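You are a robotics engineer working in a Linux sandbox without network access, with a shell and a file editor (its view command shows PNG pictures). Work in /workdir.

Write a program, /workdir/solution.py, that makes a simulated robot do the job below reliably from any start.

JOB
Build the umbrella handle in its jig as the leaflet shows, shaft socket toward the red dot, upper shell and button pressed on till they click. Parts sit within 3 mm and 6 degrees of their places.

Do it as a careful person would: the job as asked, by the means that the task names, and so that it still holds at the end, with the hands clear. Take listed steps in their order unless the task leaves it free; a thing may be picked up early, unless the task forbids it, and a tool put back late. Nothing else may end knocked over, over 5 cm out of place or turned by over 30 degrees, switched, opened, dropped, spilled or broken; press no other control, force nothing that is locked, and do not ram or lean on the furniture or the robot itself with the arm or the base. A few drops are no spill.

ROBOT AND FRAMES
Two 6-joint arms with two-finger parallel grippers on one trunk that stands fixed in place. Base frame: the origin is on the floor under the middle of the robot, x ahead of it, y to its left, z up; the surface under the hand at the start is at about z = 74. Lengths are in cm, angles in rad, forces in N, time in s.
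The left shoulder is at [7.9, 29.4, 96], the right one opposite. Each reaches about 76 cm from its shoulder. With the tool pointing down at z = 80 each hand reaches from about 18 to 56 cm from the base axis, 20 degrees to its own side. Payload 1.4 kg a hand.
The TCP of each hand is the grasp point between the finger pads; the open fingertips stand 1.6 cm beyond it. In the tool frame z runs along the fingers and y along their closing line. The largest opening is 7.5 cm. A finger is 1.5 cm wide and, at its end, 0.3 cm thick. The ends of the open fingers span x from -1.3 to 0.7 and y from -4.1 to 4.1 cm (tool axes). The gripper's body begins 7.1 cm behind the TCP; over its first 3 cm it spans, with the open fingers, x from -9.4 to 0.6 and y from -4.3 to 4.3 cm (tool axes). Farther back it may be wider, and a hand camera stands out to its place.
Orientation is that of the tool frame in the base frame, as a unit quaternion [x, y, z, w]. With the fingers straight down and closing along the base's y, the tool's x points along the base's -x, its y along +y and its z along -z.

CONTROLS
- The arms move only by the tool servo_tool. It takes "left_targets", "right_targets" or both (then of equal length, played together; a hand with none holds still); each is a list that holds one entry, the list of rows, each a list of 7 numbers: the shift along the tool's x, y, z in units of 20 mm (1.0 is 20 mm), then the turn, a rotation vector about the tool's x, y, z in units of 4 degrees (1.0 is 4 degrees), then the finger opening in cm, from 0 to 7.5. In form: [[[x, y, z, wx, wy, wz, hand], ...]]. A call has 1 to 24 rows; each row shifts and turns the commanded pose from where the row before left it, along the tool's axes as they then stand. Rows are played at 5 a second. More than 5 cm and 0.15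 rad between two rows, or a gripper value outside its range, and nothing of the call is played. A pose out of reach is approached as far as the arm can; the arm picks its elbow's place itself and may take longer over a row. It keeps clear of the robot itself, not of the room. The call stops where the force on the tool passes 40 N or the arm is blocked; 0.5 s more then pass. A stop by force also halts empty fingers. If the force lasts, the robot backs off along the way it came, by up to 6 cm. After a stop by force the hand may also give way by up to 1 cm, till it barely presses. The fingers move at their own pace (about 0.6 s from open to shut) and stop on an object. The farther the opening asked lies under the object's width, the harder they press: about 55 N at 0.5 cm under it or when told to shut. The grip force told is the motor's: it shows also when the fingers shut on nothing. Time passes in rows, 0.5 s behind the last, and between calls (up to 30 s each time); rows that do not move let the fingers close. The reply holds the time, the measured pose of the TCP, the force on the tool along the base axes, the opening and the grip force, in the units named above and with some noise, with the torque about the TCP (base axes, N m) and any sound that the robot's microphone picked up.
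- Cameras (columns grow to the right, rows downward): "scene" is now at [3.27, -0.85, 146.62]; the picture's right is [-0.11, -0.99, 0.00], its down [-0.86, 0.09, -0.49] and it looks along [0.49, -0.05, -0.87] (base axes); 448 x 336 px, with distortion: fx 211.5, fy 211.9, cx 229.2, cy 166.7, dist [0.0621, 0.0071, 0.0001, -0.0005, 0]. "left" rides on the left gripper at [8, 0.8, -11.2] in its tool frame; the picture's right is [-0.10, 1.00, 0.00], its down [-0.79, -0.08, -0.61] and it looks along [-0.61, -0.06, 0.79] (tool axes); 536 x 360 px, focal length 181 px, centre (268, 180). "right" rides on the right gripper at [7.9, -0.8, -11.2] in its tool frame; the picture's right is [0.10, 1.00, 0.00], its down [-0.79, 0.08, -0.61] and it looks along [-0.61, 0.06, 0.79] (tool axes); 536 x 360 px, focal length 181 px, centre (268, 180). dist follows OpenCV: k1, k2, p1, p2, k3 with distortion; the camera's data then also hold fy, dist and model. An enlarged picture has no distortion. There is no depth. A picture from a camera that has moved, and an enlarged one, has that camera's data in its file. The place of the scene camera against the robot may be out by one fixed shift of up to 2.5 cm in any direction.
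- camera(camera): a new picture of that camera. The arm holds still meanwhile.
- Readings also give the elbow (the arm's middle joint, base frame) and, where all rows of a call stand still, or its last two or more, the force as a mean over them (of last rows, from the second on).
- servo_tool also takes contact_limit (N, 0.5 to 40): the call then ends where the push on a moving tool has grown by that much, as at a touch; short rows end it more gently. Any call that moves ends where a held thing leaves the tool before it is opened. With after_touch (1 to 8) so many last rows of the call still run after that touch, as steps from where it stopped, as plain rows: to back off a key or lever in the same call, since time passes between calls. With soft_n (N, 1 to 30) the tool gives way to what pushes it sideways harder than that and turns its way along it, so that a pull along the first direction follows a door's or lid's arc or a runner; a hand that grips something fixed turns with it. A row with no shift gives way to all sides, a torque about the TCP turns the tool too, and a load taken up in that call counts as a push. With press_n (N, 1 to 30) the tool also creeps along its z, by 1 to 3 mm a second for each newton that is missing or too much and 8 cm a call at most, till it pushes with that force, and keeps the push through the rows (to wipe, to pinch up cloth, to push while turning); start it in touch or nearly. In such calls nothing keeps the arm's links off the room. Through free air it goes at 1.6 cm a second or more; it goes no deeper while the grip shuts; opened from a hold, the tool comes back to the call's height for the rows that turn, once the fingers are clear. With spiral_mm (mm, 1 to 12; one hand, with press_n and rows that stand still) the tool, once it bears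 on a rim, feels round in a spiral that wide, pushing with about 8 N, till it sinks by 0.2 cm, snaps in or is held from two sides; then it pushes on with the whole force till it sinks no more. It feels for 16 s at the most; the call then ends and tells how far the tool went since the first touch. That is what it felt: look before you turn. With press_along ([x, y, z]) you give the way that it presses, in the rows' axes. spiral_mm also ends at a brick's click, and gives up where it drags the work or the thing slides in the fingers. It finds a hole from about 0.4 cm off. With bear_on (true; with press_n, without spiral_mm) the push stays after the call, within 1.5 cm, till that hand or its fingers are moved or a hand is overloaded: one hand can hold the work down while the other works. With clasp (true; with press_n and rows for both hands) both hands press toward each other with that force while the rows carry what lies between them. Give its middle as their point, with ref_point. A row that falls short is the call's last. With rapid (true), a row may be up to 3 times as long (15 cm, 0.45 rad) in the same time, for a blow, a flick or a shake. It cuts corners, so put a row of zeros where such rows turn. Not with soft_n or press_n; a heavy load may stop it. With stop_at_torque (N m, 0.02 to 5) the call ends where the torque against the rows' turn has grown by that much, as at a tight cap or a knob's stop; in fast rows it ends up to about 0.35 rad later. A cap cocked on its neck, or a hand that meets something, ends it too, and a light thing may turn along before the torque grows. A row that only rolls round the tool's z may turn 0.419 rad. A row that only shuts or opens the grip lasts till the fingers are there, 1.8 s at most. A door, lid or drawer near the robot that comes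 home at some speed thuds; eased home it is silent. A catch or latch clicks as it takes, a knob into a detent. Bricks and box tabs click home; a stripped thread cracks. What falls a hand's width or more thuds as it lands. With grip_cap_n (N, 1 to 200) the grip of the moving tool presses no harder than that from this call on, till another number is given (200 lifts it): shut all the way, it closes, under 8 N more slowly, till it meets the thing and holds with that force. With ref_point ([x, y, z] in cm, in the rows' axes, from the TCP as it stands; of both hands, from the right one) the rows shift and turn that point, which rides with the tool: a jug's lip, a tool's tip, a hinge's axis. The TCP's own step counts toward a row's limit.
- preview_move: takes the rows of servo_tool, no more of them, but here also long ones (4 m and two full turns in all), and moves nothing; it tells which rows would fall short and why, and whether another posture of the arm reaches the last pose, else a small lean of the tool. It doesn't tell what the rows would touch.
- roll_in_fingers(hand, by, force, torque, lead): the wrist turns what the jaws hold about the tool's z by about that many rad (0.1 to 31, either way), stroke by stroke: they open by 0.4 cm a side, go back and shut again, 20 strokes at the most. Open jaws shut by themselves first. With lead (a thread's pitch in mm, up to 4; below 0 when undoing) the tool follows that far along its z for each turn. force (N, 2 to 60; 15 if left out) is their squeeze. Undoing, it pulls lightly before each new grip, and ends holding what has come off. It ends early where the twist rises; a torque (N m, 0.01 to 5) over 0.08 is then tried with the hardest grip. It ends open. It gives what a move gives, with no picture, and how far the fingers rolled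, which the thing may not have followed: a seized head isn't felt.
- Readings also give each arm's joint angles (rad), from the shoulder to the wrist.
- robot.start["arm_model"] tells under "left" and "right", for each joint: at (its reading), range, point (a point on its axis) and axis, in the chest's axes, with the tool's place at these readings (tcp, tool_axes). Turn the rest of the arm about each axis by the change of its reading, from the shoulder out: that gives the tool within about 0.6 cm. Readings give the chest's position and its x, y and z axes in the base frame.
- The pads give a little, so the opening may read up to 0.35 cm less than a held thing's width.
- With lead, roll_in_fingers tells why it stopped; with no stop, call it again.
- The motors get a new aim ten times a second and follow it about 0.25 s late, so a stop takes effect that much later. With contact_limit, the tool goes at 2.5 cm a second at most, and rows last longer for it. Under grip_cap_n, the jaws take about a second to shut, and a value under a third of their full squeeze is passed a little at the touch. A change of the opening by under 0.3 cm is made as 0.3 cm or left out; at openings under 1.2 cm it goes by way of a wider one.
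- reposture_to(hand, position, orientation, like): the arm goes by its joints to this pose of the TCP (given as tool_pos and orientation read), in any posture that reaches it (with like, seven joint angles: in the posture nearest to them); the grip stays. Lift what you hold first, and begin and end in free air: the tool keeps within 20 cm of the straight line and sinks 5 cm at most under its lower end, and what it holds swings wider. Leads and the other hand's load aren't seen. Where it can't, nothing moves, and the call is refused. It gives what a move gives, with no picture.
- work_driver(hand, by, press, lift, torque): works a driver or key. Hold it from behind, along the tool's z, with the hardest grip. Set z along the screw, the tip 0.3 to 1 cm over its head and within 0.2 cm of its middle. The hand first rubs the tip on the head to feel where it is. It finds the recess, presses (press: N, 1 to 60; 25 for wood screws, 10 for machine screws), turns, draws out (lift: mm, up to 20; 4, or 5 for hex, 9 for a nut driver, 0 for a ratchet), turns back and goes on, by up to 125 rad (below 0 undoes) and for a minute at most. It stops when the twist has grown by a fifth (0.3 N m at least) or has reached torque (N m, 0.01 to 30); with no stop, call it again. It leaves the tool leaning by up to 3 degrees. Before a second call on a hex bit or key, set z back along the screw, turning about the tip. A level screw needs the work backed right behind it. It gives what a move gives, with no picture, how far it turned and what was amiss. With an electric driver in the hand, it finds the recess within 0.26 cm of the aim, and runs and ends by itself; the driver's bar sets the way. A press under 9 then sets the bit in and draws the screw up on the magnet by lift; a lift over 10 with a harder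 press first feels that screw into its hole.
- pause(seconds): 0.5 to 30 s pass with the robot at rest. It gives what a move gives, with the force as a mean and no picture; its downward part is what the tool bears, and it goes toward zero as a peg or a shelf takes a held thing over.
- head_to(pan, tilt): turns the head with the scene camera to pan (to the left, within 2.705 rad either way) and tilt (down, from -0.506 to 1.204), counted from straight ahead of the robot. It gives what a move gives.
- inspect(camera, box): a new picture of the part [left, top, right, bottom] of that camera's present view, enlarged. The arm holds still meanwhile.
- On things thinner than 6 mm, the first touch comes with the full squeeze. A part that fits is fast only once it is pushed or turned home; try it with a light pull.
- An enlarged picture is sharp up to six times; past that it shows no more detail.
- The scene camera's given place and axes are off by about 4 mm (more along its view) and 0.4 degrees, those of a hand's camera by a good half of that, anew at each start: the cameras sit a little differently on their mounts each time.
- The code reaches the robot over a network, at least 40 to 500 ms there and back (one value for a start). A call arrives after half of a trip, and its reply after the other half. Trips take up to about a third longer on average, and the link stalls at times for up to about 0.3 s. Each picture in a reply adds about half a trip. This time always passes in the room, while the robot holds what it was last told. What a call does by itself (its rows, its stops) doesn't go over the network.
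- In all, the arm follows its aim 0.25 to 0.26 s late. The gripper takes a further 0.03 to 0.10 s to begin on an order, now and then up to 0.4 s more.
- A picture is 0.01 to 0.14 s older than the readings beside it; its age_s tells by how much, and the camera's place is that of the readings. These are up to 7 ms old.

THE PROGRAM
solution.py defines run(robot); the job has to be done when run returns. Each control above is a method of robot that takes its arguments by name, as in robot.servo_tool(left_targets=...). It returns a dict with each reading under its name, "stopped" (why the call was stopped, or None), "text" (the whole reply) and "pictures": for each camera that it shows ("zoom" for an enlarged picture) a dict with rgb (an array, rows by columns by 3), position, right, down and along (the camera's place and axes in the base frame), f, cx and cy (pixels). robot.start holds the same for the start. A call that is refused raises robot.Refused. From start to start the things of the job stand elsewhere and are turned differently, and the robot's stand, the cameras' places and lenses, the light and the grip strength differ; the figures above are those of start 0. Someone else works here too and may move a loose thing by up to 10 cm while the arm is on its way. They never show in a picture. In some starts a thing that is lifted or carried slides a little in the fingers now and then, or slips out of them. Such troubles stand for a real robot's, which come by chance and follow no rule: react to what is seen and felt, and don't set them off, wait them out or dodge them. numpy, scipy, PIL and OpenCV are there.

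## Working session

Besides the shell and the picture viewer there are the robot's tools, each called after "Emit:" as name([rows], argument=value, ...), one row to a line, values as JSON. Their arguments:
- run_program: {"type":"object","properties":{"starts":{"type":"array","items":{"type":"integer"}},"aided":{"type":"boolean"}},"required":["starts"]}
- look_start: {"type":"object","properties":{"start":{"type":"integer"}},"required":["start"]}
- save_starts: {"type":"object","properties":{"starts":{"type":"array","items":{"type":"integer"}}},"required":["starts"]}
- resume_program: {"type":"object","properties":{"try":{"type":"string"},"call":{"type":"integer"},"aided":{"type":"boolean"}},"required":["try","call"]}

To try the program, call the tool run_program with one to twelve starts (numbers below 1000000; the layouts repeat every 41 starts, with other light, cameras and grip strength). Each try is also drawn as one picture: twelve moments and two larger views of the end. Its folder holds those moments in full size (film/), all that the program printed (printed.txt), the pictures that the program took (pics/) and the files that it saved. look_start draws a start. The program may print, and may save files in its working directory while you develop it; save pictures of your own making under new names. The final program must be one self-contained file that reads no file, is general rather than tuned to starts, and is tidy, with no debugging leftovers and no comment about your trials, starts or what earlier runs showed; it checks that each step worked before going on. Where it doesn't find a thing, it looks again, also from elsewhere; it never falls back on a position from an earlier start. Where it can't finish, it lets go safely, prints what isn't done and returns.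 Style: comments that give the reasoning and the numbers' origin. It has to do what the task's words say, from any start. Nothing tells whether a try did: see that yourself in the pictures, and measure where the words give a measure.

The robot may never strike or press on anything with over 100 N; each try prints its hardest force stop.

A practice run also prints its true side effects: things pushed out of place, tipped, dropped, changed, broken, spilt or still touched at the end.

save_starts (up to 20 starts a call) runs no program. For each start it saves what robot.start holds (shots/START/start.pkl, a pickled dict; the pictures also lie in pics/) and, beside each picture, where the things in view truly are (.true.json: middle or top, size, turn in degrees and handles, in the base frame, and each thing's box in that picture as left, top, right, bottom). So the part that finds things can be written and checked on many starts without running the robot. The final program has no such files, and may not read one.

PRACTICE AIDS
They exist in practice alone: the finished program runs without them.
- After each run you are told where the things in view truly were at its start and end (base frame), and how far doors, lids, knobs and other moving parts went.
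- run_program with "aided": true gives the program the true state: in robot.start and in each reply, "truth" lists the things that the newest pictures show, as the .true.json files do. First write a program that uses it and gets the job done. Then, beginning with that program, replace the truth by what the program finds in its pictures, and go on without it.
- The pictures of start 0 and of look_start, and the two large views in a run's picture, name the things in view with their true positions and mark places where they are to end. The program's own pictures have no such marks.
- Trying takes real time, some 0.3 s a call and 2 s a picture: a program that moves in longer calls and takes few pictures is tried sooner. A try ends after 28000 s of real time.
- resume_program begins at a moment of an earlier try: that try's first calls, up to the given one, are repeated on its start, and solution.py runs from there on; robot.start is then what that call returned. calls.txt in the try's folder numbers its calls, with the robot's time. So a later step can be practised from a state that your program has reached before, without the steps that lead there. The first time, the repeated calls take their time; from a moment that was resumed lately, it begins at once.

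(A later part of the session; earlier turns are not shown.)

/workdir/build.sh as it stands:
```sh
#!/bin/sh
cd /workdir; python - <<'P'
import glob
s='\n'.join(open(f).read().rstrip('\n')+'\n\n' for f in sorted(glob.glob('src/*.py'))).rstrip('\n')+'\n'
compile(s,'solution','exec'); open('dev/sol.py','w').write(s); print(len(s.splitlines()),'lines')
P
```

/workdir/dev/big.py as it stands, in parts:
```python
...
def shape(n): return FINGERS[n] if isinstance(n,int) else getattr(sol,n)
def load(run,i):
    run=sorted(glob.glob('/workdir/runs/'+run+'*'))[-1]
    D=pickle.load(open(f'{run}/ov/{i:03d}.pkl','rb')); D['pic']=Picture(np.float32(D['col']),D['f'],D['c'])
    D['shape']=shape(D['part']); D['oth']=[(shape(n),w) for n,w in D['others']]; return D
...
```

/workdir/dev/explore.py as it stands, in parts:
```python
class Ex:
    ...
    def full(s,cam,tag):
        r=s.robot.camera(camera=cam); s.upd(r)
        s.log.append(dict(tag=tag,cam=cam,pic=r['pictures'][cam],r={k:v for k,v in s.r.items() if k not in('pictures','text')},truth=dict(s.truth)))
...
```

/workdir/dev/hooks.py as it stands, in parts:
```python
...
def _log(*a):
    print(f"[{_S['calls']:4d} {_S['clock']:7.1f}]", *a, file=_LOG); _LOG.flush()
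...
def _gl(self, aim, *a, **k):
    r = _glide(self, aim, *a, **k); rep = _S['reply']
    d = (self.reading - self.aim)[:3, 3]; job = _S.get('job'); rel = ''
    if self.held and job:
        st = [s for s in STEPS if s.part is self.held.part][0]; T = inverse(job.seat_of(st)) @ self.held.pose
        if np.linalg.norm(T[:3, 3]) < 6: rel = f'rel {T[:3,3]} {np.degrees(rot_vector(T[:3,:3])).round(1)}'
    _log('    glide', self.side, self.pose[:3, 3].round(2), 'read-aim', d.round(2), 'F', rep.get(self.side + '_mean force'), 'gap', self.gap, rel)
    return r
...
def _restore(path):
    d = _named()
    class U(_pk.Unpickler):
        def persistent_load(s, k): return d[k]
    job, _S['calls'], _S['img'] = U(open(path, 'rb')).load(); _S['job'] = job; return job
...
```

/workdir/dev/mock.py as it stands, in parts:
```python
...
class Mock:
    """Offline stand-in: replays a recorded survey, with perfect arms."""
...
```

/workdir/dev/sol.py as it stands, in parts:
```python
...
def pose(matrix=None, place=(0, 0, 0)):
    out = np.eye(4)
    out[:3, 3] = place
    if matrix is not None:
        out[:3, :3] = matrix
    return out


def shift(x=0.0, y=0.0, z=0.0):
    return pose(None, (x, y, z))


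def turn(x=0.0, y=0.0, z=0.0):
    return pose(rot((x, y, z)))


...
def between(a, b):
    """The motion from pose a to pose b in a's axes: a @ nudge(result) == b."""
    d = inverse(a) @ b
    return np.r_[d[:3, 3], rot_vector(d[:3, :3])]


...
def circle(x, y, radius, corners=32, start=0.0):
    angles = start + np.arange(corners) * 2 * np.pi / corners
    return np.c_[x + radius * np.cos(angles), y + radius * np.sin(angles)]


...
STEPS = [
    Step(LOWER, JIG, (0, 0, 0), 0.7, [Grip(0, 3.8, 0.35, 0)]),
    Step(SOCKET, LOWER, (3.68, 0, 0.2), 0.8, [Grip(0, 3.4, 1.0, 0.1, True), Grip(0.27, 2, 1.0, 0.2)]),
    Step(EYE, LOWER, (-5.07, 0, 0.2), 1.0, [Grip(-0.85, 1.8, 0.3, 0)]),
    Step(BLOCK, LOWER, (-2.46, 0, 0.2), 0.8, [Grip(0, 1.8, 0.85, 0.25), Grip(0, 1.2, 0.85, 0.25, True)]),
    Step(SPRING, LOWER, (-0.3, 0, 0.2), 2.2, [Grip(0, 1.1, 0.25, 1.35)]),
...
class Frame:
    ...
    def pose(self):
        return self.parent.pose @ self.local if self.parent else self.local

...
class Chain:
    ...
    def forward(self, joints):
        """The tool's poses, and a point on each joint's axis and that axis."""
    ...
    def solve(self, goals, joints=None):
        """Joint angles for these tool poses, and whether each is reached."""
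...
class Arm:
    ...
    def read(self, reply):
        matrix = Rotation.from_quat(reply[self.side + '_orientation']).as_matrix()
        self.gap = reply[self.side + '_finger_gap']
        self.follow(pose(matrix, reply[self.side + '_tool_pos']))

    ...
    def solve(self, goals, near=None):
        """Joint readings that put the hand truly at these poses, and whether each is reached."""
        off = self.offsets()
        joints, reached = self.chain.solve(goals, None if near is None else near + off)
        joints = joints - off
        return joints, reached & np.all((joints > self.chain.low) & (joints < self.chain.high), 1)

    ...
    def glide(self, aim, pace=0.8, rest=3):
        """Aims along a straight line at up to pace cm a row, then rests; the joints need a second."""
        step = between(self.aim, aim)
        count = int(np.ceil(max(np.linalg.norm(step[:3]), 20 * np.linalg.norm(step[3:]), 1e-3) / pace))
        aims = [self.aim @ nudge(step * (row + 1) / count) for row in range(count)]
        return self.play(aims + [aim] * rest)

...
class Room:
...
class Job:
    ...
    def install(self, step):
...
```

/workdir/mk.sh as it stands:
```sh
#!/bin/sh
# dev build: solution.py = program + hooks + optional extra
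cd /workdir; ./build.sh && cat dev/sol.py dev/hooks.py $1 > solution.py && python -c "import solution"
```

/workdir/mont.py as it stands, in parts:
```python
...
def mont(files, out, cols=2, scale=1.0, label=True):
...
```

View /workdir/tmp/a.png

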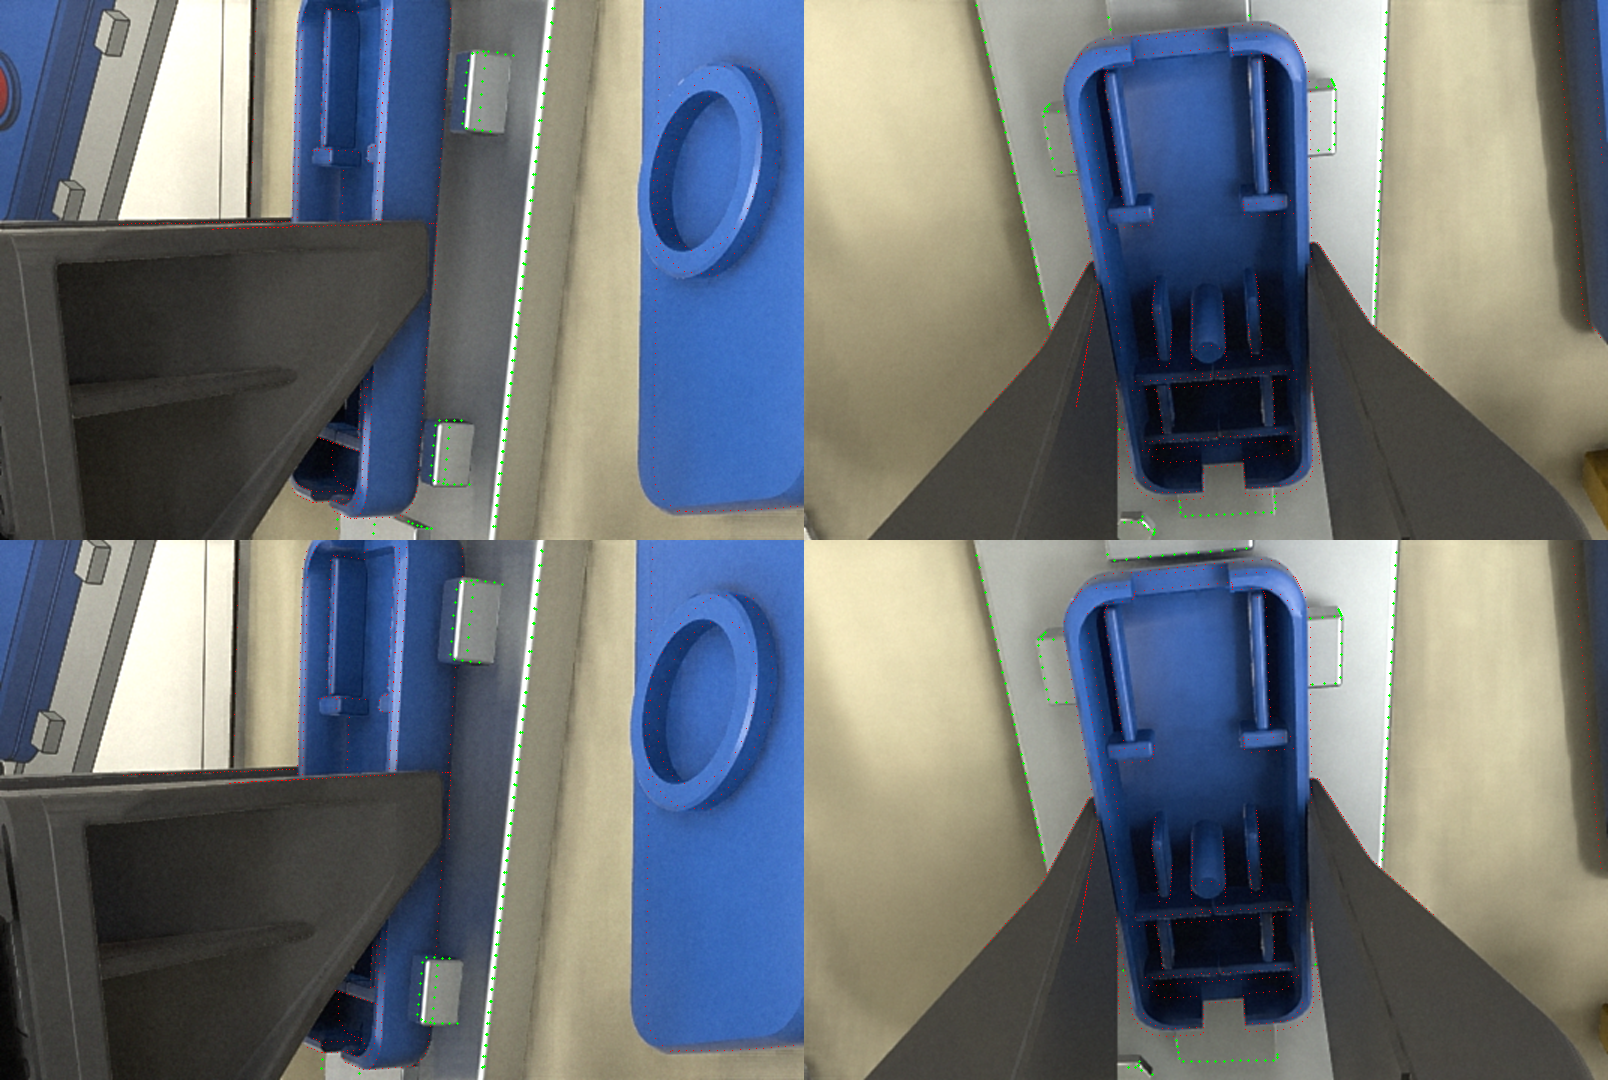

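```bash
cd /workdir; cat > dev/x_joints.py <<'E'
def _custom(robot):
    room=Room(robot); L,R=room.arms; out=[]
    def goal(arm,r,b,pitch,z):
        return shift(*arm.chain.foot,z)@turn(z=b)@shift(r)@turn(y=np.pi-pitch)
    for arm,g in ((L,goal(L,44,-0.25,0.1,90)),(R,goal(R,40,0.0,0.5,92))):
        arm.glide(g,pace=1.5)
    q0=[a.chain.solve(a.aim[None],a.joints)[0][0] for a in (L,R)]
    def play(us,tag):
        T={}
        for a,q in zip((L,R),q0):
            rows=[]
            for u in us:
                aim=a.chain.forward((q+u)[None])[0][0]; st=between(a.aim,aim); a.aim=aim
                rows.append([*map(float,st[:3]/2),*map(float,np.degrees(st[3:])/4),7.5])
            T[a.side+'_targets']=[rows]
        rep=robot.servo_tool(**T)
        for a in (L,R): a.read(rep)
        out.append(dict(tag=tag,u=[np.ones(6)*u for u in us],q=[a.joints-q for a,q in zip((L,R),q0)],raw=[np.array(rep[a.side+'_joint angles'])[a.chain.real]-q for a,q in zip((L,R),q0)],F=[rep[a.side+'_ft_force'] for a in (L,R)],t=rep['clock']))
    for u in np.r_[np.arange(0,45,3),np.arange(45,-45,-3),np.arange(-45,1,3)]*1e-3: play([u,u],'ramp')
    for u in np.r_[np.arange(10,61,10),np.arange(50,-61,-10),np.arange(-50,1,10)]*1e-3: play([u,u,u],'step')
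    for amp in np.r_[10,15,20,20,25,25,30,30,40,-10,-15,-20,-20,-25,-25,-30,-30,-40]*1e-3:
        play([amp,0,0],'pulse')
    for c in (10e-3,-10e-3,0):
        play([c+0.04*0.75**i*(-1)**i for i in range(10) for _ in range(2)]+[c,c,c],'dither')
    for c in (40e-3,-40e-3,0):
        play(list(np.linspace(out[-1]['u'][-1][0],c,20)),'slow'); play([c,c,c],'rest')
    _pk.dump((out,q0),open('j.pkl','wb'))
E
./mk.sh dev/x_joints.py
```

```text
1639 lines
```

Emit:
run_program(starts=[6,38])

```text
start 6: the program ran to its end; ended at 122 s after 106 calls; force stops 0; side effects: none; picture: runs/013_start6/film.png
truly, at the start (base frame, cm): blue lower shell middle [48.2, 19.2, 75.2], turned -168.0 degrees; cream shaft socket middle [29.7, 23.6, 75.0], turned 55.0 degrees; white catch middle [21.6, -11.8, 74.5], turned 51.0 degrees; yellow lock block middle [34.0, 13.2, 74.8], turned -83.0 degrees; black strap eye middle [42.5, -8.7, 74.5], turned -35.0 degrees; blue upper shell middle [34.7, 4.6, 75.0], turned -76.0 degrees; red button middle [29.4, -5.2, 74.6], turned -159.0 degrees; blue parts box middle [28.0, -31.0, 76.0], turned -86.0 degrees; yellow parts box middle [38.0, -31.0, 76.0], turned -93.0 degrees; green parts box middle [48.0, -31.0, 76.0], turned -88.0 degrees; leaflet middle [65.6, 0.2, 87.3], turned -90.0 degrees
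truly, at the end (base frame, cm): blue lower shell middle [48.2, 19.2, 75.2], turned -168.0 degrees; cream shaft socket middle [29.7, 23.6, 75.0], turned 55.0 degrees; steel spring middle [43.9, -14.6, 74.4], turned -161.0 degrees; white catch middle [21.6, -11.8, 74.5], turned 51.0 degrees; yellow lock block middle [34.0, 13.2, 74.8], turned -83.0 degrees; black strap eye middle [42.5, -8.7, 74.5], turned -35.0 degrees; blue upper shell middle [34.7, 4.6, 75.0], turned -76.0 degrees; red button middle [29.4, -5.2, 74.6], turned -159.0 degrees; green parts box middle [48.0, -31.0, 76.0], turned -88.0 degrees; yellow parts box middle [38.0, -31.0, 76.0], turned -93.0 degrees; blue parts box middle [28.0, -31.0, 76.0], turned -86.0 degrees; leaflet middle [65.6, 0.2, 87.3], turned -90.0 degrees; small brown carton left top flap middle [47.0, -51.5, 74.9], turned to 0.0 degrees (shut 90.0, open 0.0); small brown carton left wall middle [38.0, -51.5, 74.9], turned to 2.0 degrees (shut 90.0, open 0.0); small brown carton front top flap middle [47.4, -55.0, 74.2], turned to 0.0 degrees (shut 90.0, open 0.0); small brown carton middle [38.0, -55.0, 74.2], turned -90.0 degrees
truly, parts that move: small brown carton left top flap turns from 90 (shut) to 0 (open) degrees: 0 at the start, 0 to 0 on the way, 0 at the end; small brown carton left wall turns from 90 (shut) to 0 (open) degrees: 2 at the start, 2 to 2 on the way, 2 at the end; small brown carton front top flap turns from 90 (shut) to 0 (open) degrees: 0 at the start, 0 to 0 on the way, 0 at the end; small brown carton left bottom flap turns from 90 (shut) to 0 (open) degrees: 0 at the start, 0 to 0 on the way, 0 at the end
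EXC Refused('row 1 steps farther than a row can; nothing moved')
calls 105 clock 122 real 115 cpu 2

start 38: the program ran to its end; ended at 120 s after 107 calls; force stops 0; side effects: none; picture: runs/013_start38/film.png
truly, at the start (base frame, cm): blue lower shell middle [51.2, -13.5, 75.2], turned 137.0 degrees; cream shaft socket middle [31.4, -43.5, 75.0], turned 24.0 degrees; steel spring middle [30.7, -12.2, 74.4], turned 123.0 degrees; white catch middle [37.9, -33.4, 74.5], turned 62.0 degrees; yellow lock block middle [59.3, -50.1, 74.8], turned -62.0 degrees; black strap eye middle [38.5, -26.5, 74.5], turned 2.0 degrees; blue upper shell middle [39.5, -45.7, 75.0], turned -96.0 degrees; red button middle [32.5, -32.4, 74.6], turned -173.0 degrees; blue parts box middle [33.0, -66.0, 76.0], turned -86.0 degrees; yellow parts box middle [43.0, -66.0, 76.0], turned -93.0 degrees; green parts box middle [53.0, -66.0, 76.0], turned -88.0 degrees; leaflet middle [72.4, -28.5, 87.3], turned -90.0 degrees
truly, at the end (base frame, cm): blue lower shell middle [51.2, -13.5, 75.2], turned 137.0 degrees; cream shaft socket middle [31.4, -43.5, 75.0], turned 24.0 degrees; steel spring middle [30.7, -12.2, 74.4], turned 123.0 degrees; white catch middle [37.9, -33.4, 74.5], turned 62.0 degrees; yellow lock block middle [59.3, -50.1, 74.8], turned -62.0 degrees; black strap eye middle [38.5, -26.5, 74.5], turned 2.0 degrees; blue upper shell middle [39.5, -45.7, 75.0], turned -96.0 degrees; red button middle [32.5, -32.4, 74.6], turned -173.0 degrees; leaflet middle [72.4, -28.5, 87.3], turned -90.0 degrees; yellow parts box middle [43.0, -66.0, 76.0], turned -93.0 degrees; green parts box middle [53.0, -66.0, 76.0], turned -88.0 degrees;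 blue parts box middle [33.0, -66.0, 76.0], turned -86.0 degrees
EXC Refused('row 1 steps farther than a row can; nothing moved')
calls 106 clock 120 real 115 cpu 2
```

```bash
cd /workdir; cat > dev/plot.py <<'E'
import numpy as np,cv2
def plot(series,w=400,h=260,title='',xr=None,yr=None,dots=True):
    im=np.full((h,w,3),255,np.uint8); X=np.concatenate([s[0] for s in series]); Y=np.concatenate([s[1] for s in series])
    x0,x1=xr or (X.min(),X.max()); y0,y1=yr or (Y.min(),Y.max()); cols=[(200,0,0),(0,0,220),(0,150,0),(0,140,255),(160,0,160),(0,0,0),(150,150,0),(120,120,120)]
    P=lambda x,y:(int(25+(x-x0)/(x1-x0+1e-12)*(w-30)),int(h-15-(y-y0)/(y1-y0+1e-12)*(h-30)))
    cv2.line(im,P(x0,0),P(x1,0),(200,200,200)); 
    for k,(x,y) in enumerate(series):
        pts=[P(a,b) for a,b in zip(x,y)]; cv2.polylines(im,[np.int32(pts)],False,cols[k%8],1,cv2.LINE_AA)
        if dots:
            for p in pts: cv2.circle(im,p,1,cols[k%8],-1)
    for t,p in ((f'{y1:.3g}',(0,22)),(f'{y0:.3g}',(0,h-15)),(f'{x0:.3g}',(25,h-3)),(f'{x1:.3g}',(w-35,h-3)),(title,(60,11))): cv2.putText(im,t,p,0,0.38,(0,0,0),1)
    return im
E
cd dev; cat > j1.py <<'E'
from t import *; from plot import plot
R=[pickle.load(open(f,'rb')) for f in sorted(glob.glob('../runs/013_*/j.pkl'))]
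ims=[]
for j in range(6):
    ser=[]
    for out,q0 in R:
        for a in (0,1):
            o=[x for x in out if x['tag']=='ramp']; ser.append((np.array([x['u'][-1][j] for x in o])*1e3,np.array([x['raw'][a][j] for x in o])*1e3))
    ims.append(plot(ser,440,330,f'joint {j} q vs u'))
mont(ims,'/workdir/tmp/a.png',3)
for out,q0 in R[:1]:
    print(q0)
    for x in out:
        if x['tag']!='ramp': print(x['tag'],round(x['u'][0][0]*1e3),round(x['u'][-1][0]*1e3),(x['raw'][0]*1e3).round(0),(x['raw'][1]*1e3).round(0))
E
rm ../tmp/a.png; python j1.py
```

```text
Traceback (most recent call last):
  File "/workdir/dev/j1.py", line 9, in <module>
    ims.append(plot(ser,440,330,f'joint {j} q vs u'))
               ~~~~^^^^^^^^^^^^^^^^^^^^^^^^^^^^^^^^^
  File "/workdir/dev/plot.py", line 3, in plot
    im=np.full((h,w,3),255,np.uint8); X=np.concatenate([s[0] for s in series]); Y=np.concatenate([s[1] for s in series])
                                        ~~~~~~~~~~~~~~^^^^^^^^^^^^^^^^^^^^^^^^
ValueError: need at least one array to concatenate
```

View /workdir/tmp/a.png

```text
The path /workdir/tmp/a.png does not exist. Please provide a valid path.
```

```bash
cd /workdir; sed -i 's/rep=robot.servo_tool(\*\*T)/rep=robot.servo_tool(**T,rapid=True)/; s/c+0.04\*0.75/c+0.03*0.75/; s/t=rep\[.clock.\]))/t=rep["clock"])); _pk.dump((out,q0),open("j.pkl","wb"))/' dev/x_joints.py; ./mk.sh dev/x_joints.py
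```

```text
1639 lines
```

Emit:
run_program(starts=[6,38])

```text
start 6: the program ran to its end; ended at 156 s after 114 calls; force stops 0; side effects: none; picture: runs/014_start6/film.png
truly, at the start (base frame, cm): blue lower shell middle [48.2, 19.2, 75.2], turned -168.0 degrees; cream shaft socket middle [29.7, 23.6, 75.0], turned 55.0 degrees; white catch middle [21.6, -11.8, 74.5], turned 51.0 degrees; yellow lock block middle [34.0, 13.2, 74.8], turned -83.0 degrees; black strap eye middle [42.5, -8.7, 74.5], turned -35.0 degrees; blue upper shell middle [34.7, 4.6, 75.0], turned -76.0 degrees; red button middle [29.4, -5.2, 74.6], turned -159.0 degrees; blue parts box middle [28.0, -31.0, 76.0], turned -86.0 degrees; yellow parts box middle [38.0, -31.0, 76.0], turned -93.0 degrees; green parts box middle [48.0, -31.0, 76.0], turned -88.0 degrees; leaflet middle [65.6, 0.2, 87.3], turned -90.0 degrees
truly, at the end (base frame, cm): blue lower shell middle [48.2, 19.2, 75.2], turned -168.0 degrees; cream shaft socket middle [29.7, 23.6, 75.0], turned 55.0 degrees; steel spring middle [43.9, -14.6, 74.4], turned -161.0 degrees; white catch middle [21.6, -11.8, 74.5], turned 51.0 degrees; yellow lock block middle [34.0, 13.2, 74.8], turned -83.0 degrees; black strap eye middle [42.5, -8.7, 74.5], turned -35.0 degrees; blue upper shell middle [34.7, 4.6, 75.0], turned -76.0 degrees; red button middle [29.4, -5.2, 74.6], turned -159.0 degrees; green parts box middle [48.0, -31.0, 76.0], turned -88.0 degrees; yellow parts box middle [38.0, -31.0, 76.0], turned -93.0 degrees; blue parts box middle [28.0, -31.0, 76.0], turned -86.0 degrees; leaflet middle [65.6, 0.2, 87.3], turned -90.0 degrees; small brown carton left top flap middle [47.0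, -51.5, 74.9], turned to 0.0 degrees (shut 90.0, open 0.0); small brown carton left wall middle [38.0, -51.5, 74.9], turned to 2.0 degrees (shut 90.0, open 0.0); small brown carton front top flap middle [47.4, -55.0, 74.2], turned to 0.0 degrees (shut 90.0, open 0.0); small brown carton middle [38.0, -55.0, 74.2], turned -90.0 degrees
truly, parts that move: small brown carton left top flap turns from 90 (shut) to 0 (open) degrees: 0 at the start, 0 to 0 on the way, 0 at the end; small brown carton left wall turns from 90 (shut) to 0 (open) degrees: 2 at the start, 2 to 2 on the way, 2 at the end; small brown carton front top flap turns from 90 (shut) to 0 (open) degrees: 0 at the start, 0 to 0 on the way, 0 at the end; small brown carton left bottom flap turns from 90 (shut) to 0 (open) degrees: 0 at the start, 0 to 0 on the way, 0 at the end
calls 114 clock 156 real 120 cpu 2

start 38: the program ran to its end; ended at 154 s after 115 calls; force stops 0; side effects: none; picture: runs/014_start38/film.png
truly, at the start (base frame, cm): blue lower shell middle [51.2, -13.5, 75.2], turned 137.0 degrees; cream shaft socket middle [31.4, -43.5, 75.0], turned 24.0 degrees; steel spring middle [30.7, -12.2, 74.4], turned 123.0 degrees; white catch middle [37.9, -33.4, 74.5], turned 62.0 degrees; yellow lock block middle [59.3, -50.1, 74.8], turned -62.0 degrees; black strap eye middle [38.5, -26.5, 74.5], turned 2.0 degrees; blue upper shell middle [39.5, -45.7, 75.0], turned -96.0 degrees; red button middle [32.5, -32.4, 74.6], turned -173.0 degrees; blue parts box middle [33.0, -66.0, 76.0], turned -86.0 degrees; yellow parts box middle [43.0, -66.0, 76.0], turned -93.0 degrees; green parts box middle [53.0, -66.0, 76.0], turned -88.0 degrees; leaflet middle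 [72.4, -28.5, 87.3], turned -90.0 degrees
truly, at the end (base frame, cm): blue lower shell middle [51.2, -13.5, 75.2], turned 137.0 degrees; cream shaft socket middle [31.4, -43.5, 75.0], turned 24.0 degrees; steel spring middle [30.7, -12.2, 74.4], turned 123.0 degrees; white catch middle [37.9, -33.4, 74.5], turned 62.0 degrees; yellow lock block middle [59.3, -50.1, 74.8], turned -62.0 degrees; black strap eye middle [38.5, -26.5, 74.5], turned 2.0 degrees; blue upper shell middle [39.5, -45.7, 75.0], turned -96.0 degrees; red button middle [32.5, -32.4, 74.6], turned -173.0 degrees; leaflet middle [72.4, -28.5, 87.3], turned -90.0 degrees; yellow parts box middle [43.0, -66.0, 76.0], turned -93.0 degrees; green parts box middle [53.0, -66.0, 76.0], turned -88.0 degrees; blue parts box middle [33.0, -66.0, 76.0], turned -86.0 degrees
calls 115 clock 154 real 124 cpu 2
```

```bash
cd /workdir/dev; sed -i 's/013_/014_/' j1.py; python j1.py
```

```text
[array([0.25 , 0.79 , 1.03 , 1.221, 1.571, 0.   ]), array([-0.   ,  0.228,  1.844,  0.569,  1.571, -0.   ])]
step 10 10 [7. 4. 3. 8. 7. 5.] [7. 8. 4. 9. 7. 2.]
step 20 20 [17. 20.  7. 23. 14. 12.] [16. 16. 17. 16. 17. 14.]
step 30 30 [28. 30. 22. 37. 29. 28.] [30. 30. 24. 28. 28. 26.]
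step 40 40 [36. 39. 28. 44. 36. 33.] [40. 39. 39. 35. 36. 37.]
step 50 50 [47. 48. 33. 57. 43. 42.] [51. 44. 58. 42. 47. 49.]
step 60 60 [59. 55. 50. 62. 59. 54.] [59. 55. 62. 54. 54. 56.]
step 50 50 [54. 55. 40. 64. 52. 52.] [56. 53. 58. 47. 52. 54.]
step 40 40 [43. 46. 38. 44. 45. 44.] [45. 46. 43. 42. 43. 42.]
step 30 30 [31. 39. 26. 41. 33. 33.] [35. 36. 37. 35. 38. 37.]
step 20 20 [22. 29. 19. 27. 28. 26.] [24. 27. 24. 26. 24. 23.]
step 10 10 [12. 18. 10. 15. 14. 12.] [14. 20.  8. 21. 16. 12.]
step 0 0 [ 1.  9. -0.  9.  7. -2.] [5. 9. 1. 9. 5. 2.]
step -10 -10 [-7. -1. -9.  1. -5. -7.] [-7. -1. -3. -9. -7. -9.]
step -20 -20 [-20. -13. -16. -15. -16. -14.] [-16. -13. -15. -16. -18. -17.]
step -30 -30 [-27. -24. -21. -29. -26. -30.] [-24. -22. -24. -26. -23. -30.]
step -40 -40 [-39. -40. -28. -39. -37. -37.] [-33. -33. -41. -35. -37. -38.]
step -50 -50 [-49. -50. -42. -48. -49. -51.] [-47. -43. -48. -42. -47. -49.]
step -60 -60 [-56. -57. -56. -55. -53. -54.] [-56. -53. -57. -59. -56. -61.]
step -50 -50 [-51. -55. -44. -52. -51. -52.] [-52. -53. -53. -51. -54. -58.]
step -40 -40 [-42. -52. -32. -45. -42. -47.] [-42. -43. -46. -40. -44. -45.]
step -30 -30 [-32. -40. -21. -34. -30. -31.] [-31. -31. -32. -31. -30. -33.]
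step -20 -20 [-23. -29. -21. -24. -21. -28.] [-21. -26. -20. -23. -19. -23.]
step -10 -10 [-13. -17. -14. -11. -12. -14.] [ -7. -17. -10. -14.  -9. -16.]
step 0 0 [ -2.  -1. -11.   6.  -5.  -7.] [ 2. -8.  3. -7. -2.  0.]
pulse 10 0 [ 0.  1. -0.  4.  2. -0.] [5. 6. 3. 2. 2. 2.]
pulse 15 0 [ 3.  2. -4.  8.  3.  2.] [5. 6. 1. 9. 3. 0.]
pulse 20 0 [3. 6. 5. 2. 3. 3.] [2. 8. 6. 3. 0. 2.]
pulse 20 0 [ 3.  6. 10. -1.  3.  3.] [ 5.  9. -1.  7.  3.  2.]
pulse 25 0 [ 0. 13. -4.  6.  0. -0.] [7. 8. 8. 2. 5. 2.]
pulse 25 0 [ 1.  8.  7. -3.  3. -2.] [7. 6. 4. 9. 3. 0.]
pulse 30 0 [ 3.  2. 10. -3.  5.  2.] [9. 6. 8. 3. 9. 2.]
pulse 30 0 [ 3.  8. -0.  2.  2.  2.] [ 7. 11.  4.  7.  7.  3.]
pulse 40 0 [ 3.  9. -4.  8.  5.  2.] [9. 9. 8. 5. 7. 7.]
pulse -10 0 [-6.  1. -7.  4. -2. -3.] [ 2. -5.  4. -4.  2.  2.]
pulse -15 0 [ -4.   4. -19.   9.  -5.  -5.] [-2. -5.  4. -7. -2. -3.]
pulse -20 0 [ -4.   1. -12.   2.  -4.  -5.] [-2. -8.  1. -0.  0.  0.]
pulse -20 0 [ -4.   1. -11.   4.  -7.  -5.] [ -2. -10.  -3.  -0.  -2.  -9.]
pulse -25 0 [ -2.   2. -16.   6.   0.  -5.] [-2. -8.  4. -4.  0. -9.]
pulse -25 0 [ -4.   4. -23.   9.  -4.  -3.] [-2. -8.  4. -5.  0. -7.]
pulse -30 0 [ -4.   2. -19.   8.  -2.  -7.] [  3.  -8.  10. -10.   2.  -2.]
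pulse -30 0 [-4.  1. -9.  6. -4. -7.] [  0. -10.   4.  -2.   0.  -3.]
pulse -40 0 [ -4.  -3. -21.  11.   0.  -7.] [  3. -10.  -1.  -2.   2.   0.]
dither 40 10 [12. 15. 14.  8. 12.  9.] [10.  8.  8. 16. 12.  9.]
dither 20 -10 [-11. -10. -11.  -6.  -9. -12.] [ -7. -13.  -6.  -7.  -9.  -9.]
dither 30 0 [ 1.  4. -9.  6. -2. -3.] [ 2. -3.  3.  2.  0.  0.]
slow 0 40 [38. 29. 49. 32. 38. 38.] [40. 32. 37. 38. 42. 37.]
rest 40 40 [38. 29. 49. 32. 38. 38.] [40. 32. 37. 38. 42. 37.]
slow 40 -40 [-35. -34. -32. -38. -33. -33.] [-35. -34. -38. -30. -33. -37.]
rest -40 -40 [-35. -34. -32. -38. -33. -33.] [-33. -34. -38. -30. -32. -37.]
slow -40 0 [-2. -6.  3. -5. -4. -5.] [-2. -8.  4. -4. -2. -5.]
rest 0 0 [-2. -6.  3. -5. -4. -5.] [-2. -8.  4. -4. -2. -5.]
```

View /workdir/tmp/a.png

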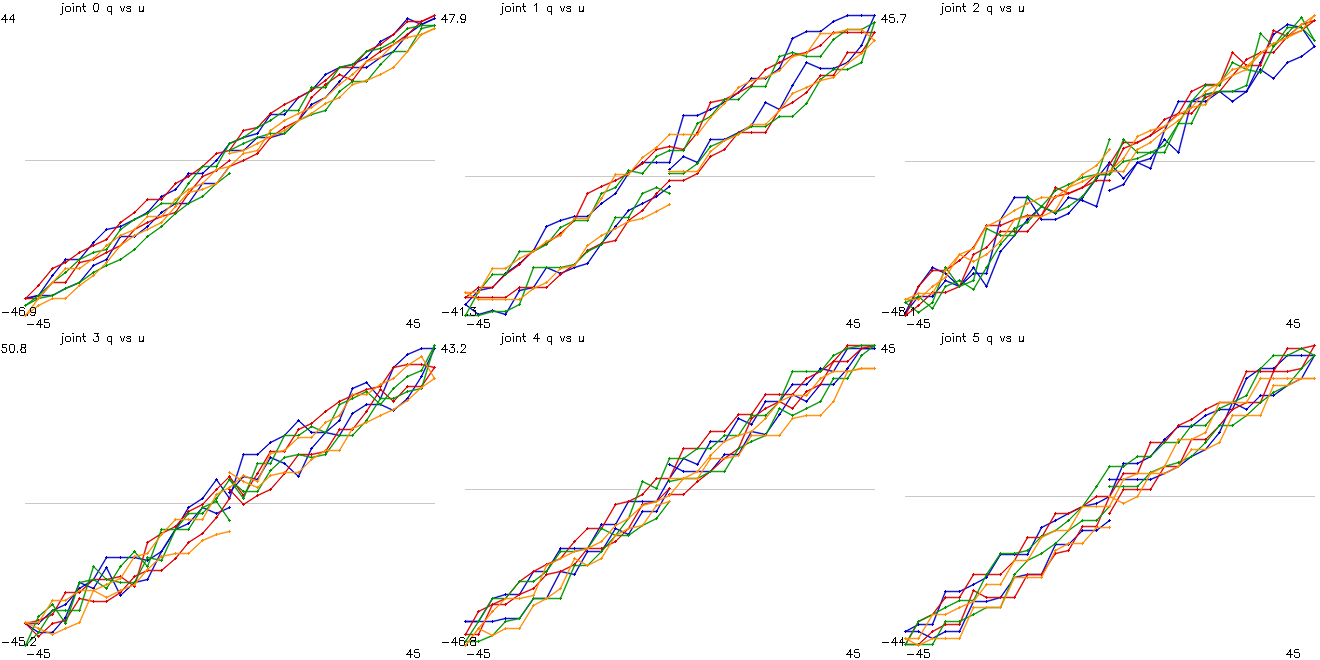

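```bash
cd /workdir; ls runs/012_start6/film; rm -f tmp/a.png; python - <<'E'
import cv2
im=cv2.imread('runs/012_start6/film.png'); print(im.shape); h=im.shape[0]
cv2.imwrite('tmp/a.png',im[int(h*0.42):])
E
grep -n "servo_tool" runs/012_start6/log.txt | cut -c1-400
```

```text
00_0s.png
01_20s.png
02_38s.png
03_67s.png
04_90s.png
05_112s.png
06_152s.png
07_185s.png
08_222s.png
09_269s.png
10_318s.png
11_368s.png
(1000, 1280, 3)
55:[  72   190.9]     servo_tool left {'grip_cap_n': 30}   [] pos [48.23, 19.31, 76.07] F [-2.24, 0.41, 0.42] gap 3.75 26.4
64:[  87   261.6]     servo_tool right {}   ["right hand out of reach, approached as far as the arm can: row 17 (row 17: the arm would meet the robot's body; short by 0.4 cm and 0.0 rad)"] pos [30.56, 11.44, 82.94] F [0.9, -7.1, 2.3] gap 7.47 0.0
```

View /workdir/tmp/a.png

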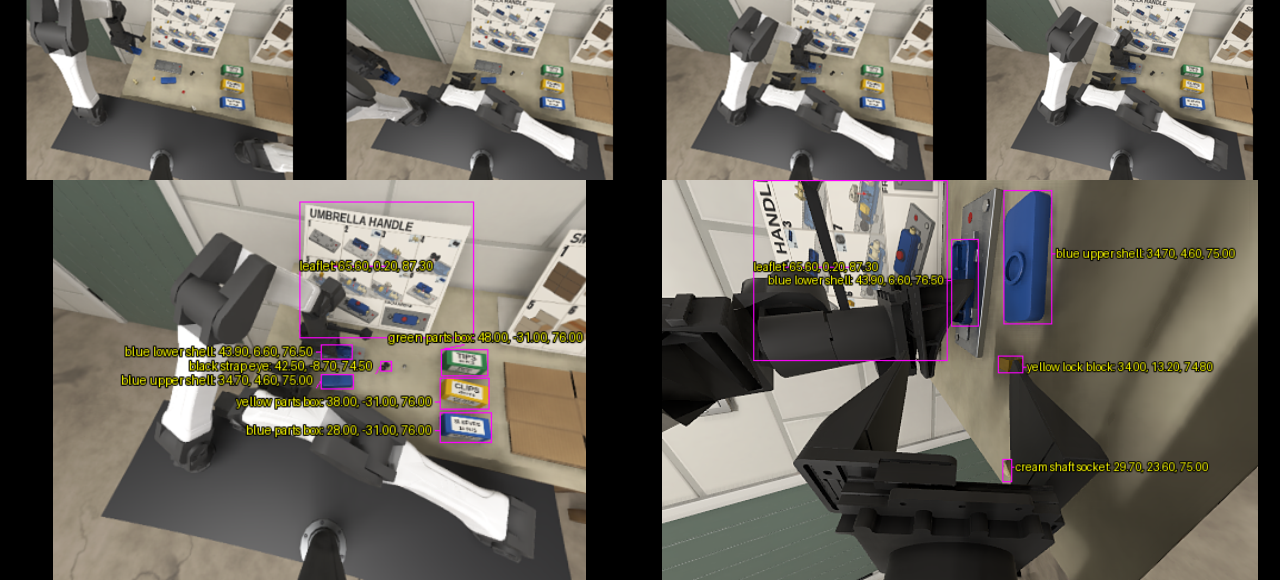

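```bash
cd /workdir; ls runs/012_start6/*.pkl; python - <<'E'
p='dev/hooks.py'; s=open(p).read()
s=s.replace("""'read-aim', d.round(2), 'F',""","""'r-a', d.round(2), 'dq', np.int32((self.joints - self.chain.solve(self.aim[None], self.joints)[0][0]) * 1e3), 'F',""")
s=s.replace("""_log('    glide', self.side, self.pose[:3, 3].round(2),""","""_log(' gl', self.side[0], self.pose[:3, 3].round(2),""")
open(p,'w').write(s)
E
cat > dev/x1.py <<'E'
def _custom(robot):
    job=_restore('/workdir/runs/012_start6/ck_0_59.pkl')
    Job.post_observer=lambda *a: []
    job.install(STEPS[0])
E
./mk.sh dev/x1.py
```

```text
runs/012_start6/ck_0_59.pkl
1639 lines
```

Emit:
resume_program(try="012_start6", call=59, aided=true)

```text
start 6: the program ran to its end; ended at 233 s after 38 calls; force stops 0; side effects: none; picture: runs/015_start6/film.png
truly, at the start (base frame, cm): blue lower shell middle [48.2, 19.2, 75.2], turned -168.0 degrees; cream shaft socket middle [29.7, 23.6, 75.0], turned 55.0 degrees; white catch middle [21.6, -11.8, 74.5], turned 51.0 degrees; yellow lock block middle [34.0, 13.2, 74.8], turned -83.0 degrees; black strap eye middle [42.5, -8.7, 74.5], turned -35.0 degrees; blue upper shell middle [34.7, 4.6, 75.0], turned -76.0 degrees; red button middle [29.4, -5.2, 74.6], turned -159.0 degrees; blue parts box middle [28.0, -31.0, 76.0], turned -86.0 degrees; yellow parts box middle [38.0, -31.0, 76.0], turned -93.0 degrees; green parts box middle [48.0, -31.0, 76.0], turned -88.0 degrees; leaflet middle [65.6, 0.2, 87.3], turned -90.0 degrees
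truly, at the end (base frame, cm): blue lower shell middle [44.0, 6.5, 76.2], turned -90.0 degrees; cream shaft socket middle [29.7, 23.6, 75.0], turned 55.0 degrees; white catch middle [21.6, -11.8, 74.5], turned 51.0 degrees; yellow lock block middle [34.0, 13.2, 74.8], turned -83.0 degrees; black strap eye middle [42.5, -8.7, 74.5], turned -35.0 degrees; blue upper shell middle [34.7, 4.6, 75.0], turned -76.0 degrees; red button middle [29.4, -5.2, 74.6], turned -159.0 degrees; leaflet middle [65.6, 0.2, 87.3], turned -90.0 degrees; small brown carton left bottom flap middle [29.0, -51.5, 74.9], turned to 0.0 degrees (shut 90.0, open 0.0); small brown carton front bottom flap middle [28.6, -55.0, 74.2], turned to 0.0 degrees (shut 90.0, open 0.0); small brown carton back bottom flap middle [28.6, -72.0, 75.2], turned to 0.0 degrees (shut 90.0, open 0.0); small brown carton left wall middle [38.0, -51.5, 74.9], turned to 2.0 degrees (shut 90.0, open 0.0); blue parts box middle [28.0, -31.0, 76.0], turned -86.0 degrees; small brown carton middle [38.0, -55.0, 74.2], turned -90.0 degrees; green parts box middle [48.0, -31.0, 76.0], turned -88.0 degrees; yellow parts box middle [38.0, -31.0, 76.0], turned -93.0 degrees
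truly, parts that move: small brown carton left wall turns from 90 (shut) to 0 (open) degrees: 2 at the start, 2 to 2 on the way, 2 at the end; small brown carton left bottom flap turns from 90 (shut) to 0 (open) degrees: 0 at the start, 0 to 0 on the way, 0 at the end; small brown carton left top flap turns from 90 (shut) to 0 (open) degrees: 0 at the start, 0 to 0 on the way, 0 at the end; small brown carton front bottom flap turns from 90 (shut) to 0 (open) degrees: 0 at the start, 0 to 0 on the way, 0 at the end; small brown carton front top flap turns from 90 (shut) to 0 (open) degrees: 0 at the start, 0 to 0 on the way, 0 at the end; small brown carton back bottom flap turns from 90 (shut) to 0 (open) degrees: 0 at the start, 0 to 0 on the way, 0 at the end; small brown carton back wall turns from 90 (shut) to 0 (open) degrees: 178 at the start, 178 to 178 on the way, 178 at the end
calls 97 clock 233 real 76 cpu 4
```

```bash
cd /workdir; d=$(ls -d runs/015*); echo $d; sed -n '/>> place/,$p' $d/log.txt | cut -c1-210 | head -50
```

```text
runs/015_start6
[  78   198.4] >> place lower shell left
[  78   198.4] >> travel left [44.4  6.4 79.6]
[  82   215.1] #013 left  jig          ok  sup 0.68 col 0.74 share 0.54 chi   2.2 d 17 off [-0.189 -0.027  0.066] [-0.   0.2 -0.1] 
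[  83   215.1] #014 left  jig          ok  sup 0.77 col 0.55 share 0.32 chi   0.4 d 17 off [ 0.007  0.007 -0.005] [ 0.  -0.  -0.1] 
[  83   215.1] #015 left  lower shell  ok  sup 0.84 col 0.78 share 0.93 chi   0.2 d 15 off [ 0.005 -0.006  0.022] [-0.1 -0.1 -0.1] 
[  84   218.1]  gl l [44.53  6.35 78.2 ] r-a [ 0.08 -0.04  0.25] dq [ 0 -4 -3  4  0  1] F [-0.23, 0.41, 0.52] gap 3.75 rel [0.036 0.089 1.349] [ 0.2 -0.   0. ]
[  85   218.1] #016 left  jig          ok  sup 0.92 col 0.72 share 0.28 chi   0.8 d 16 off [-0.027  0.017 -0.031] [-0.   0.1  0. ] 
[  85   218.1] #017 left  lower shell  ok  sup 0.84 col 0.79 share 0.93 chi   0.1 d 15 off [0.003 0.    0.005] [ 0. -0.  0.] 
[  86   220.1]  gl l [44.57  6.33 77.84] r-a [ 0.07 -0.05  0.18] dq [ 0 -3 -1  1  0  4] F [0.33, 0.35, 0.52] gap 3.75 rel [0.062 0.121 0.996] [ 0.2 -0.1  0.2]
[  87   221.5]  gl l [44.47  6.38 77.69] r-a [ 0.07 -0.06  0.07] dq [ 2  0 -2  0  3  5] F [1.48, -0.42, -0.14] gap 3.75 rel [0.014 0.022 0.848] [0.2 0.  0.2]
[  88   221.5] #018 left  jig          ok  sup 0.94 col 0.73 share 0.29 chi   0.9 d 16 off [-0.02   0.026 -0.016] [-0.   0.1  0. ] 
[  88   221.5] #019 left  lower shell  ok  sup 0.86 col 0.78 share 0.93 chi   0.0 d 15 off [ 0.002 -0.001  0.003] [-0. -0.  0.] 
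[  88   221.5] >> insert lower shell left
[  89   223.1]  gl l [44.47  6.35 77.57] r-a [-0.   -0.07  0.13] dq [ 2 -4  0  0  3  6] F [-1.42, 0.93, 0.77] gap 3.75 rel [0.042 0.016 0.726] [ 0.2 -0.   0.2]
[  90   224.3]  gl l [44.57  6.33 77.46] r-a [ 0.11 -0.12  0.22] dq [ 2 -4 -1  0  1  4] F [0.56, 0.08, 0.77] gap 3.75 rel [0.067 0.12  0.618] [ 0.4 -0.2  0.1]
[  91   225.5]  gl l [44.55  6.32 77.38] r-a [ 0.16 -0.18  0.34] dq [ 3 -6 -3  1  3  4] F [0.65, 0.35, 1.39] gap 3.75 rel [0.086 0.106 0.541] [ 0.5 -0.2  0.1]
[  92   226.7]  gl l [44.56  6.36 77.13] r-a [ 0.23 -0.19  0.29] dq [ 3 -5 -3 -1  2  6] F [-0.02, 0.38, 0.75] gap 3.75 rel [0.047 0.119 0.293] [ 0.6 -0.3  0.2]
[  93   227.9]  gl l [44.58  6.39 76.93] r-a [ 0.32 -0.19  0.28] dq [ 2 -4 -5 -3  3  6] F [1.01, -0.22, 0.36] gap 3.75 rel [0.016 0.145 0.085] [ 0.8 -0.3  0.2]
[  94   229.1]  gl l [44.59  6.41 76.87] r-a [ 0.42 -0.18  0.41] dq [  1  -4 -11   2   3   5] F [0.55, 0.25, 1.87] gap 3.75 rel [-0.005  0.156  0.035] [ 0.8 -0.3  0.2]
[  96   233.1]  gl l [43.86  6.7  79.31] r-a [-0.51  0.23 -0.92] dq [  0  10  20 -14   1   0] F [0.74, 0.03, -0.97] gap 4.35 
[  97   233.1] #020 left  jig          ok  sup 0.96 col 0.90 share 0.29 chi   3.0 d 17 off [-0.093  0.027 -0.134] [-0.   0.1  0.1] 
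[  97   233.1] #021 left  lower shell  ok  sup 0.86 col 0.90 share 0.98 chi   1.9 d 17 off [-0.002 -0.074  0.064] [ 0.  -0.1 -0.2] 
```

```bash
cd /workdir/dev; cat > j2.py <<'E'
from t import *; from plot import plot; from mock import Mock
D=pickle.load(open('../runs/010_start6/log.pkl','rb')); room=Room(Mock(D))
R=[pickle.load(open(f,'rb')) for f in sorted(glob.glob('../runs/014_*/j.pkl'))]
ims=[]
out,q0=R[1]
for a in (0,1):
    ch=room.arms[a].chain; o=[x for x in out if x['tag'] in('ramp','step')]
    U=np.array([x['u'][-1] for x in o]); Q=np.array([x['q'][a] for x in o]); Rw=np.array([x['raw'][a] for x in o]); t=np.arange(len(o))
    A=ch.forward(U+q0[a])[0]; B=ch.forward(Q+q0[a])[0]
    E=np.array([between(x,y) for x,y in zip(A,B)])
    print('raw-ik',(Rw-Q).std(0)*1e3,(Rw-Q).mean(0)*1e3)
    ims.append(plot([(t,E[:,i]) for i in range(3)],640,300,'tool xyz err cm (b,r,g)'))
    ims.append(plot([(t,E[:,3+i]*1e3) for i in range(3)],640,300,'rot err mrad'))
    ims.append(plot([(t,(Rw-U)[:,i]*1e3) for i in (1,2,3)],640,300,'joint 1,2,3 err'))
    ims.append(plot([(t,(Rw-U)[:,i]*1e3) for i in (0,4,5)],640,300,'joint 0,4,5 err'))
mont(ims,'/workdir/tmp/a.png',2)
E
rm ../tmp/a.png; python j2.py
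```

```text
raw-ik [0.838 1.296 2.092 1.771 0.968 1.062] [ 0.099  0.568 -1.476  0.889 -0.151 -0.125]
raw-ik [0.748 1.07  1.398 1.271 1.064 1.094] [-0.169  0.238 -0.759  0.74  -0.057 -0.058]
```

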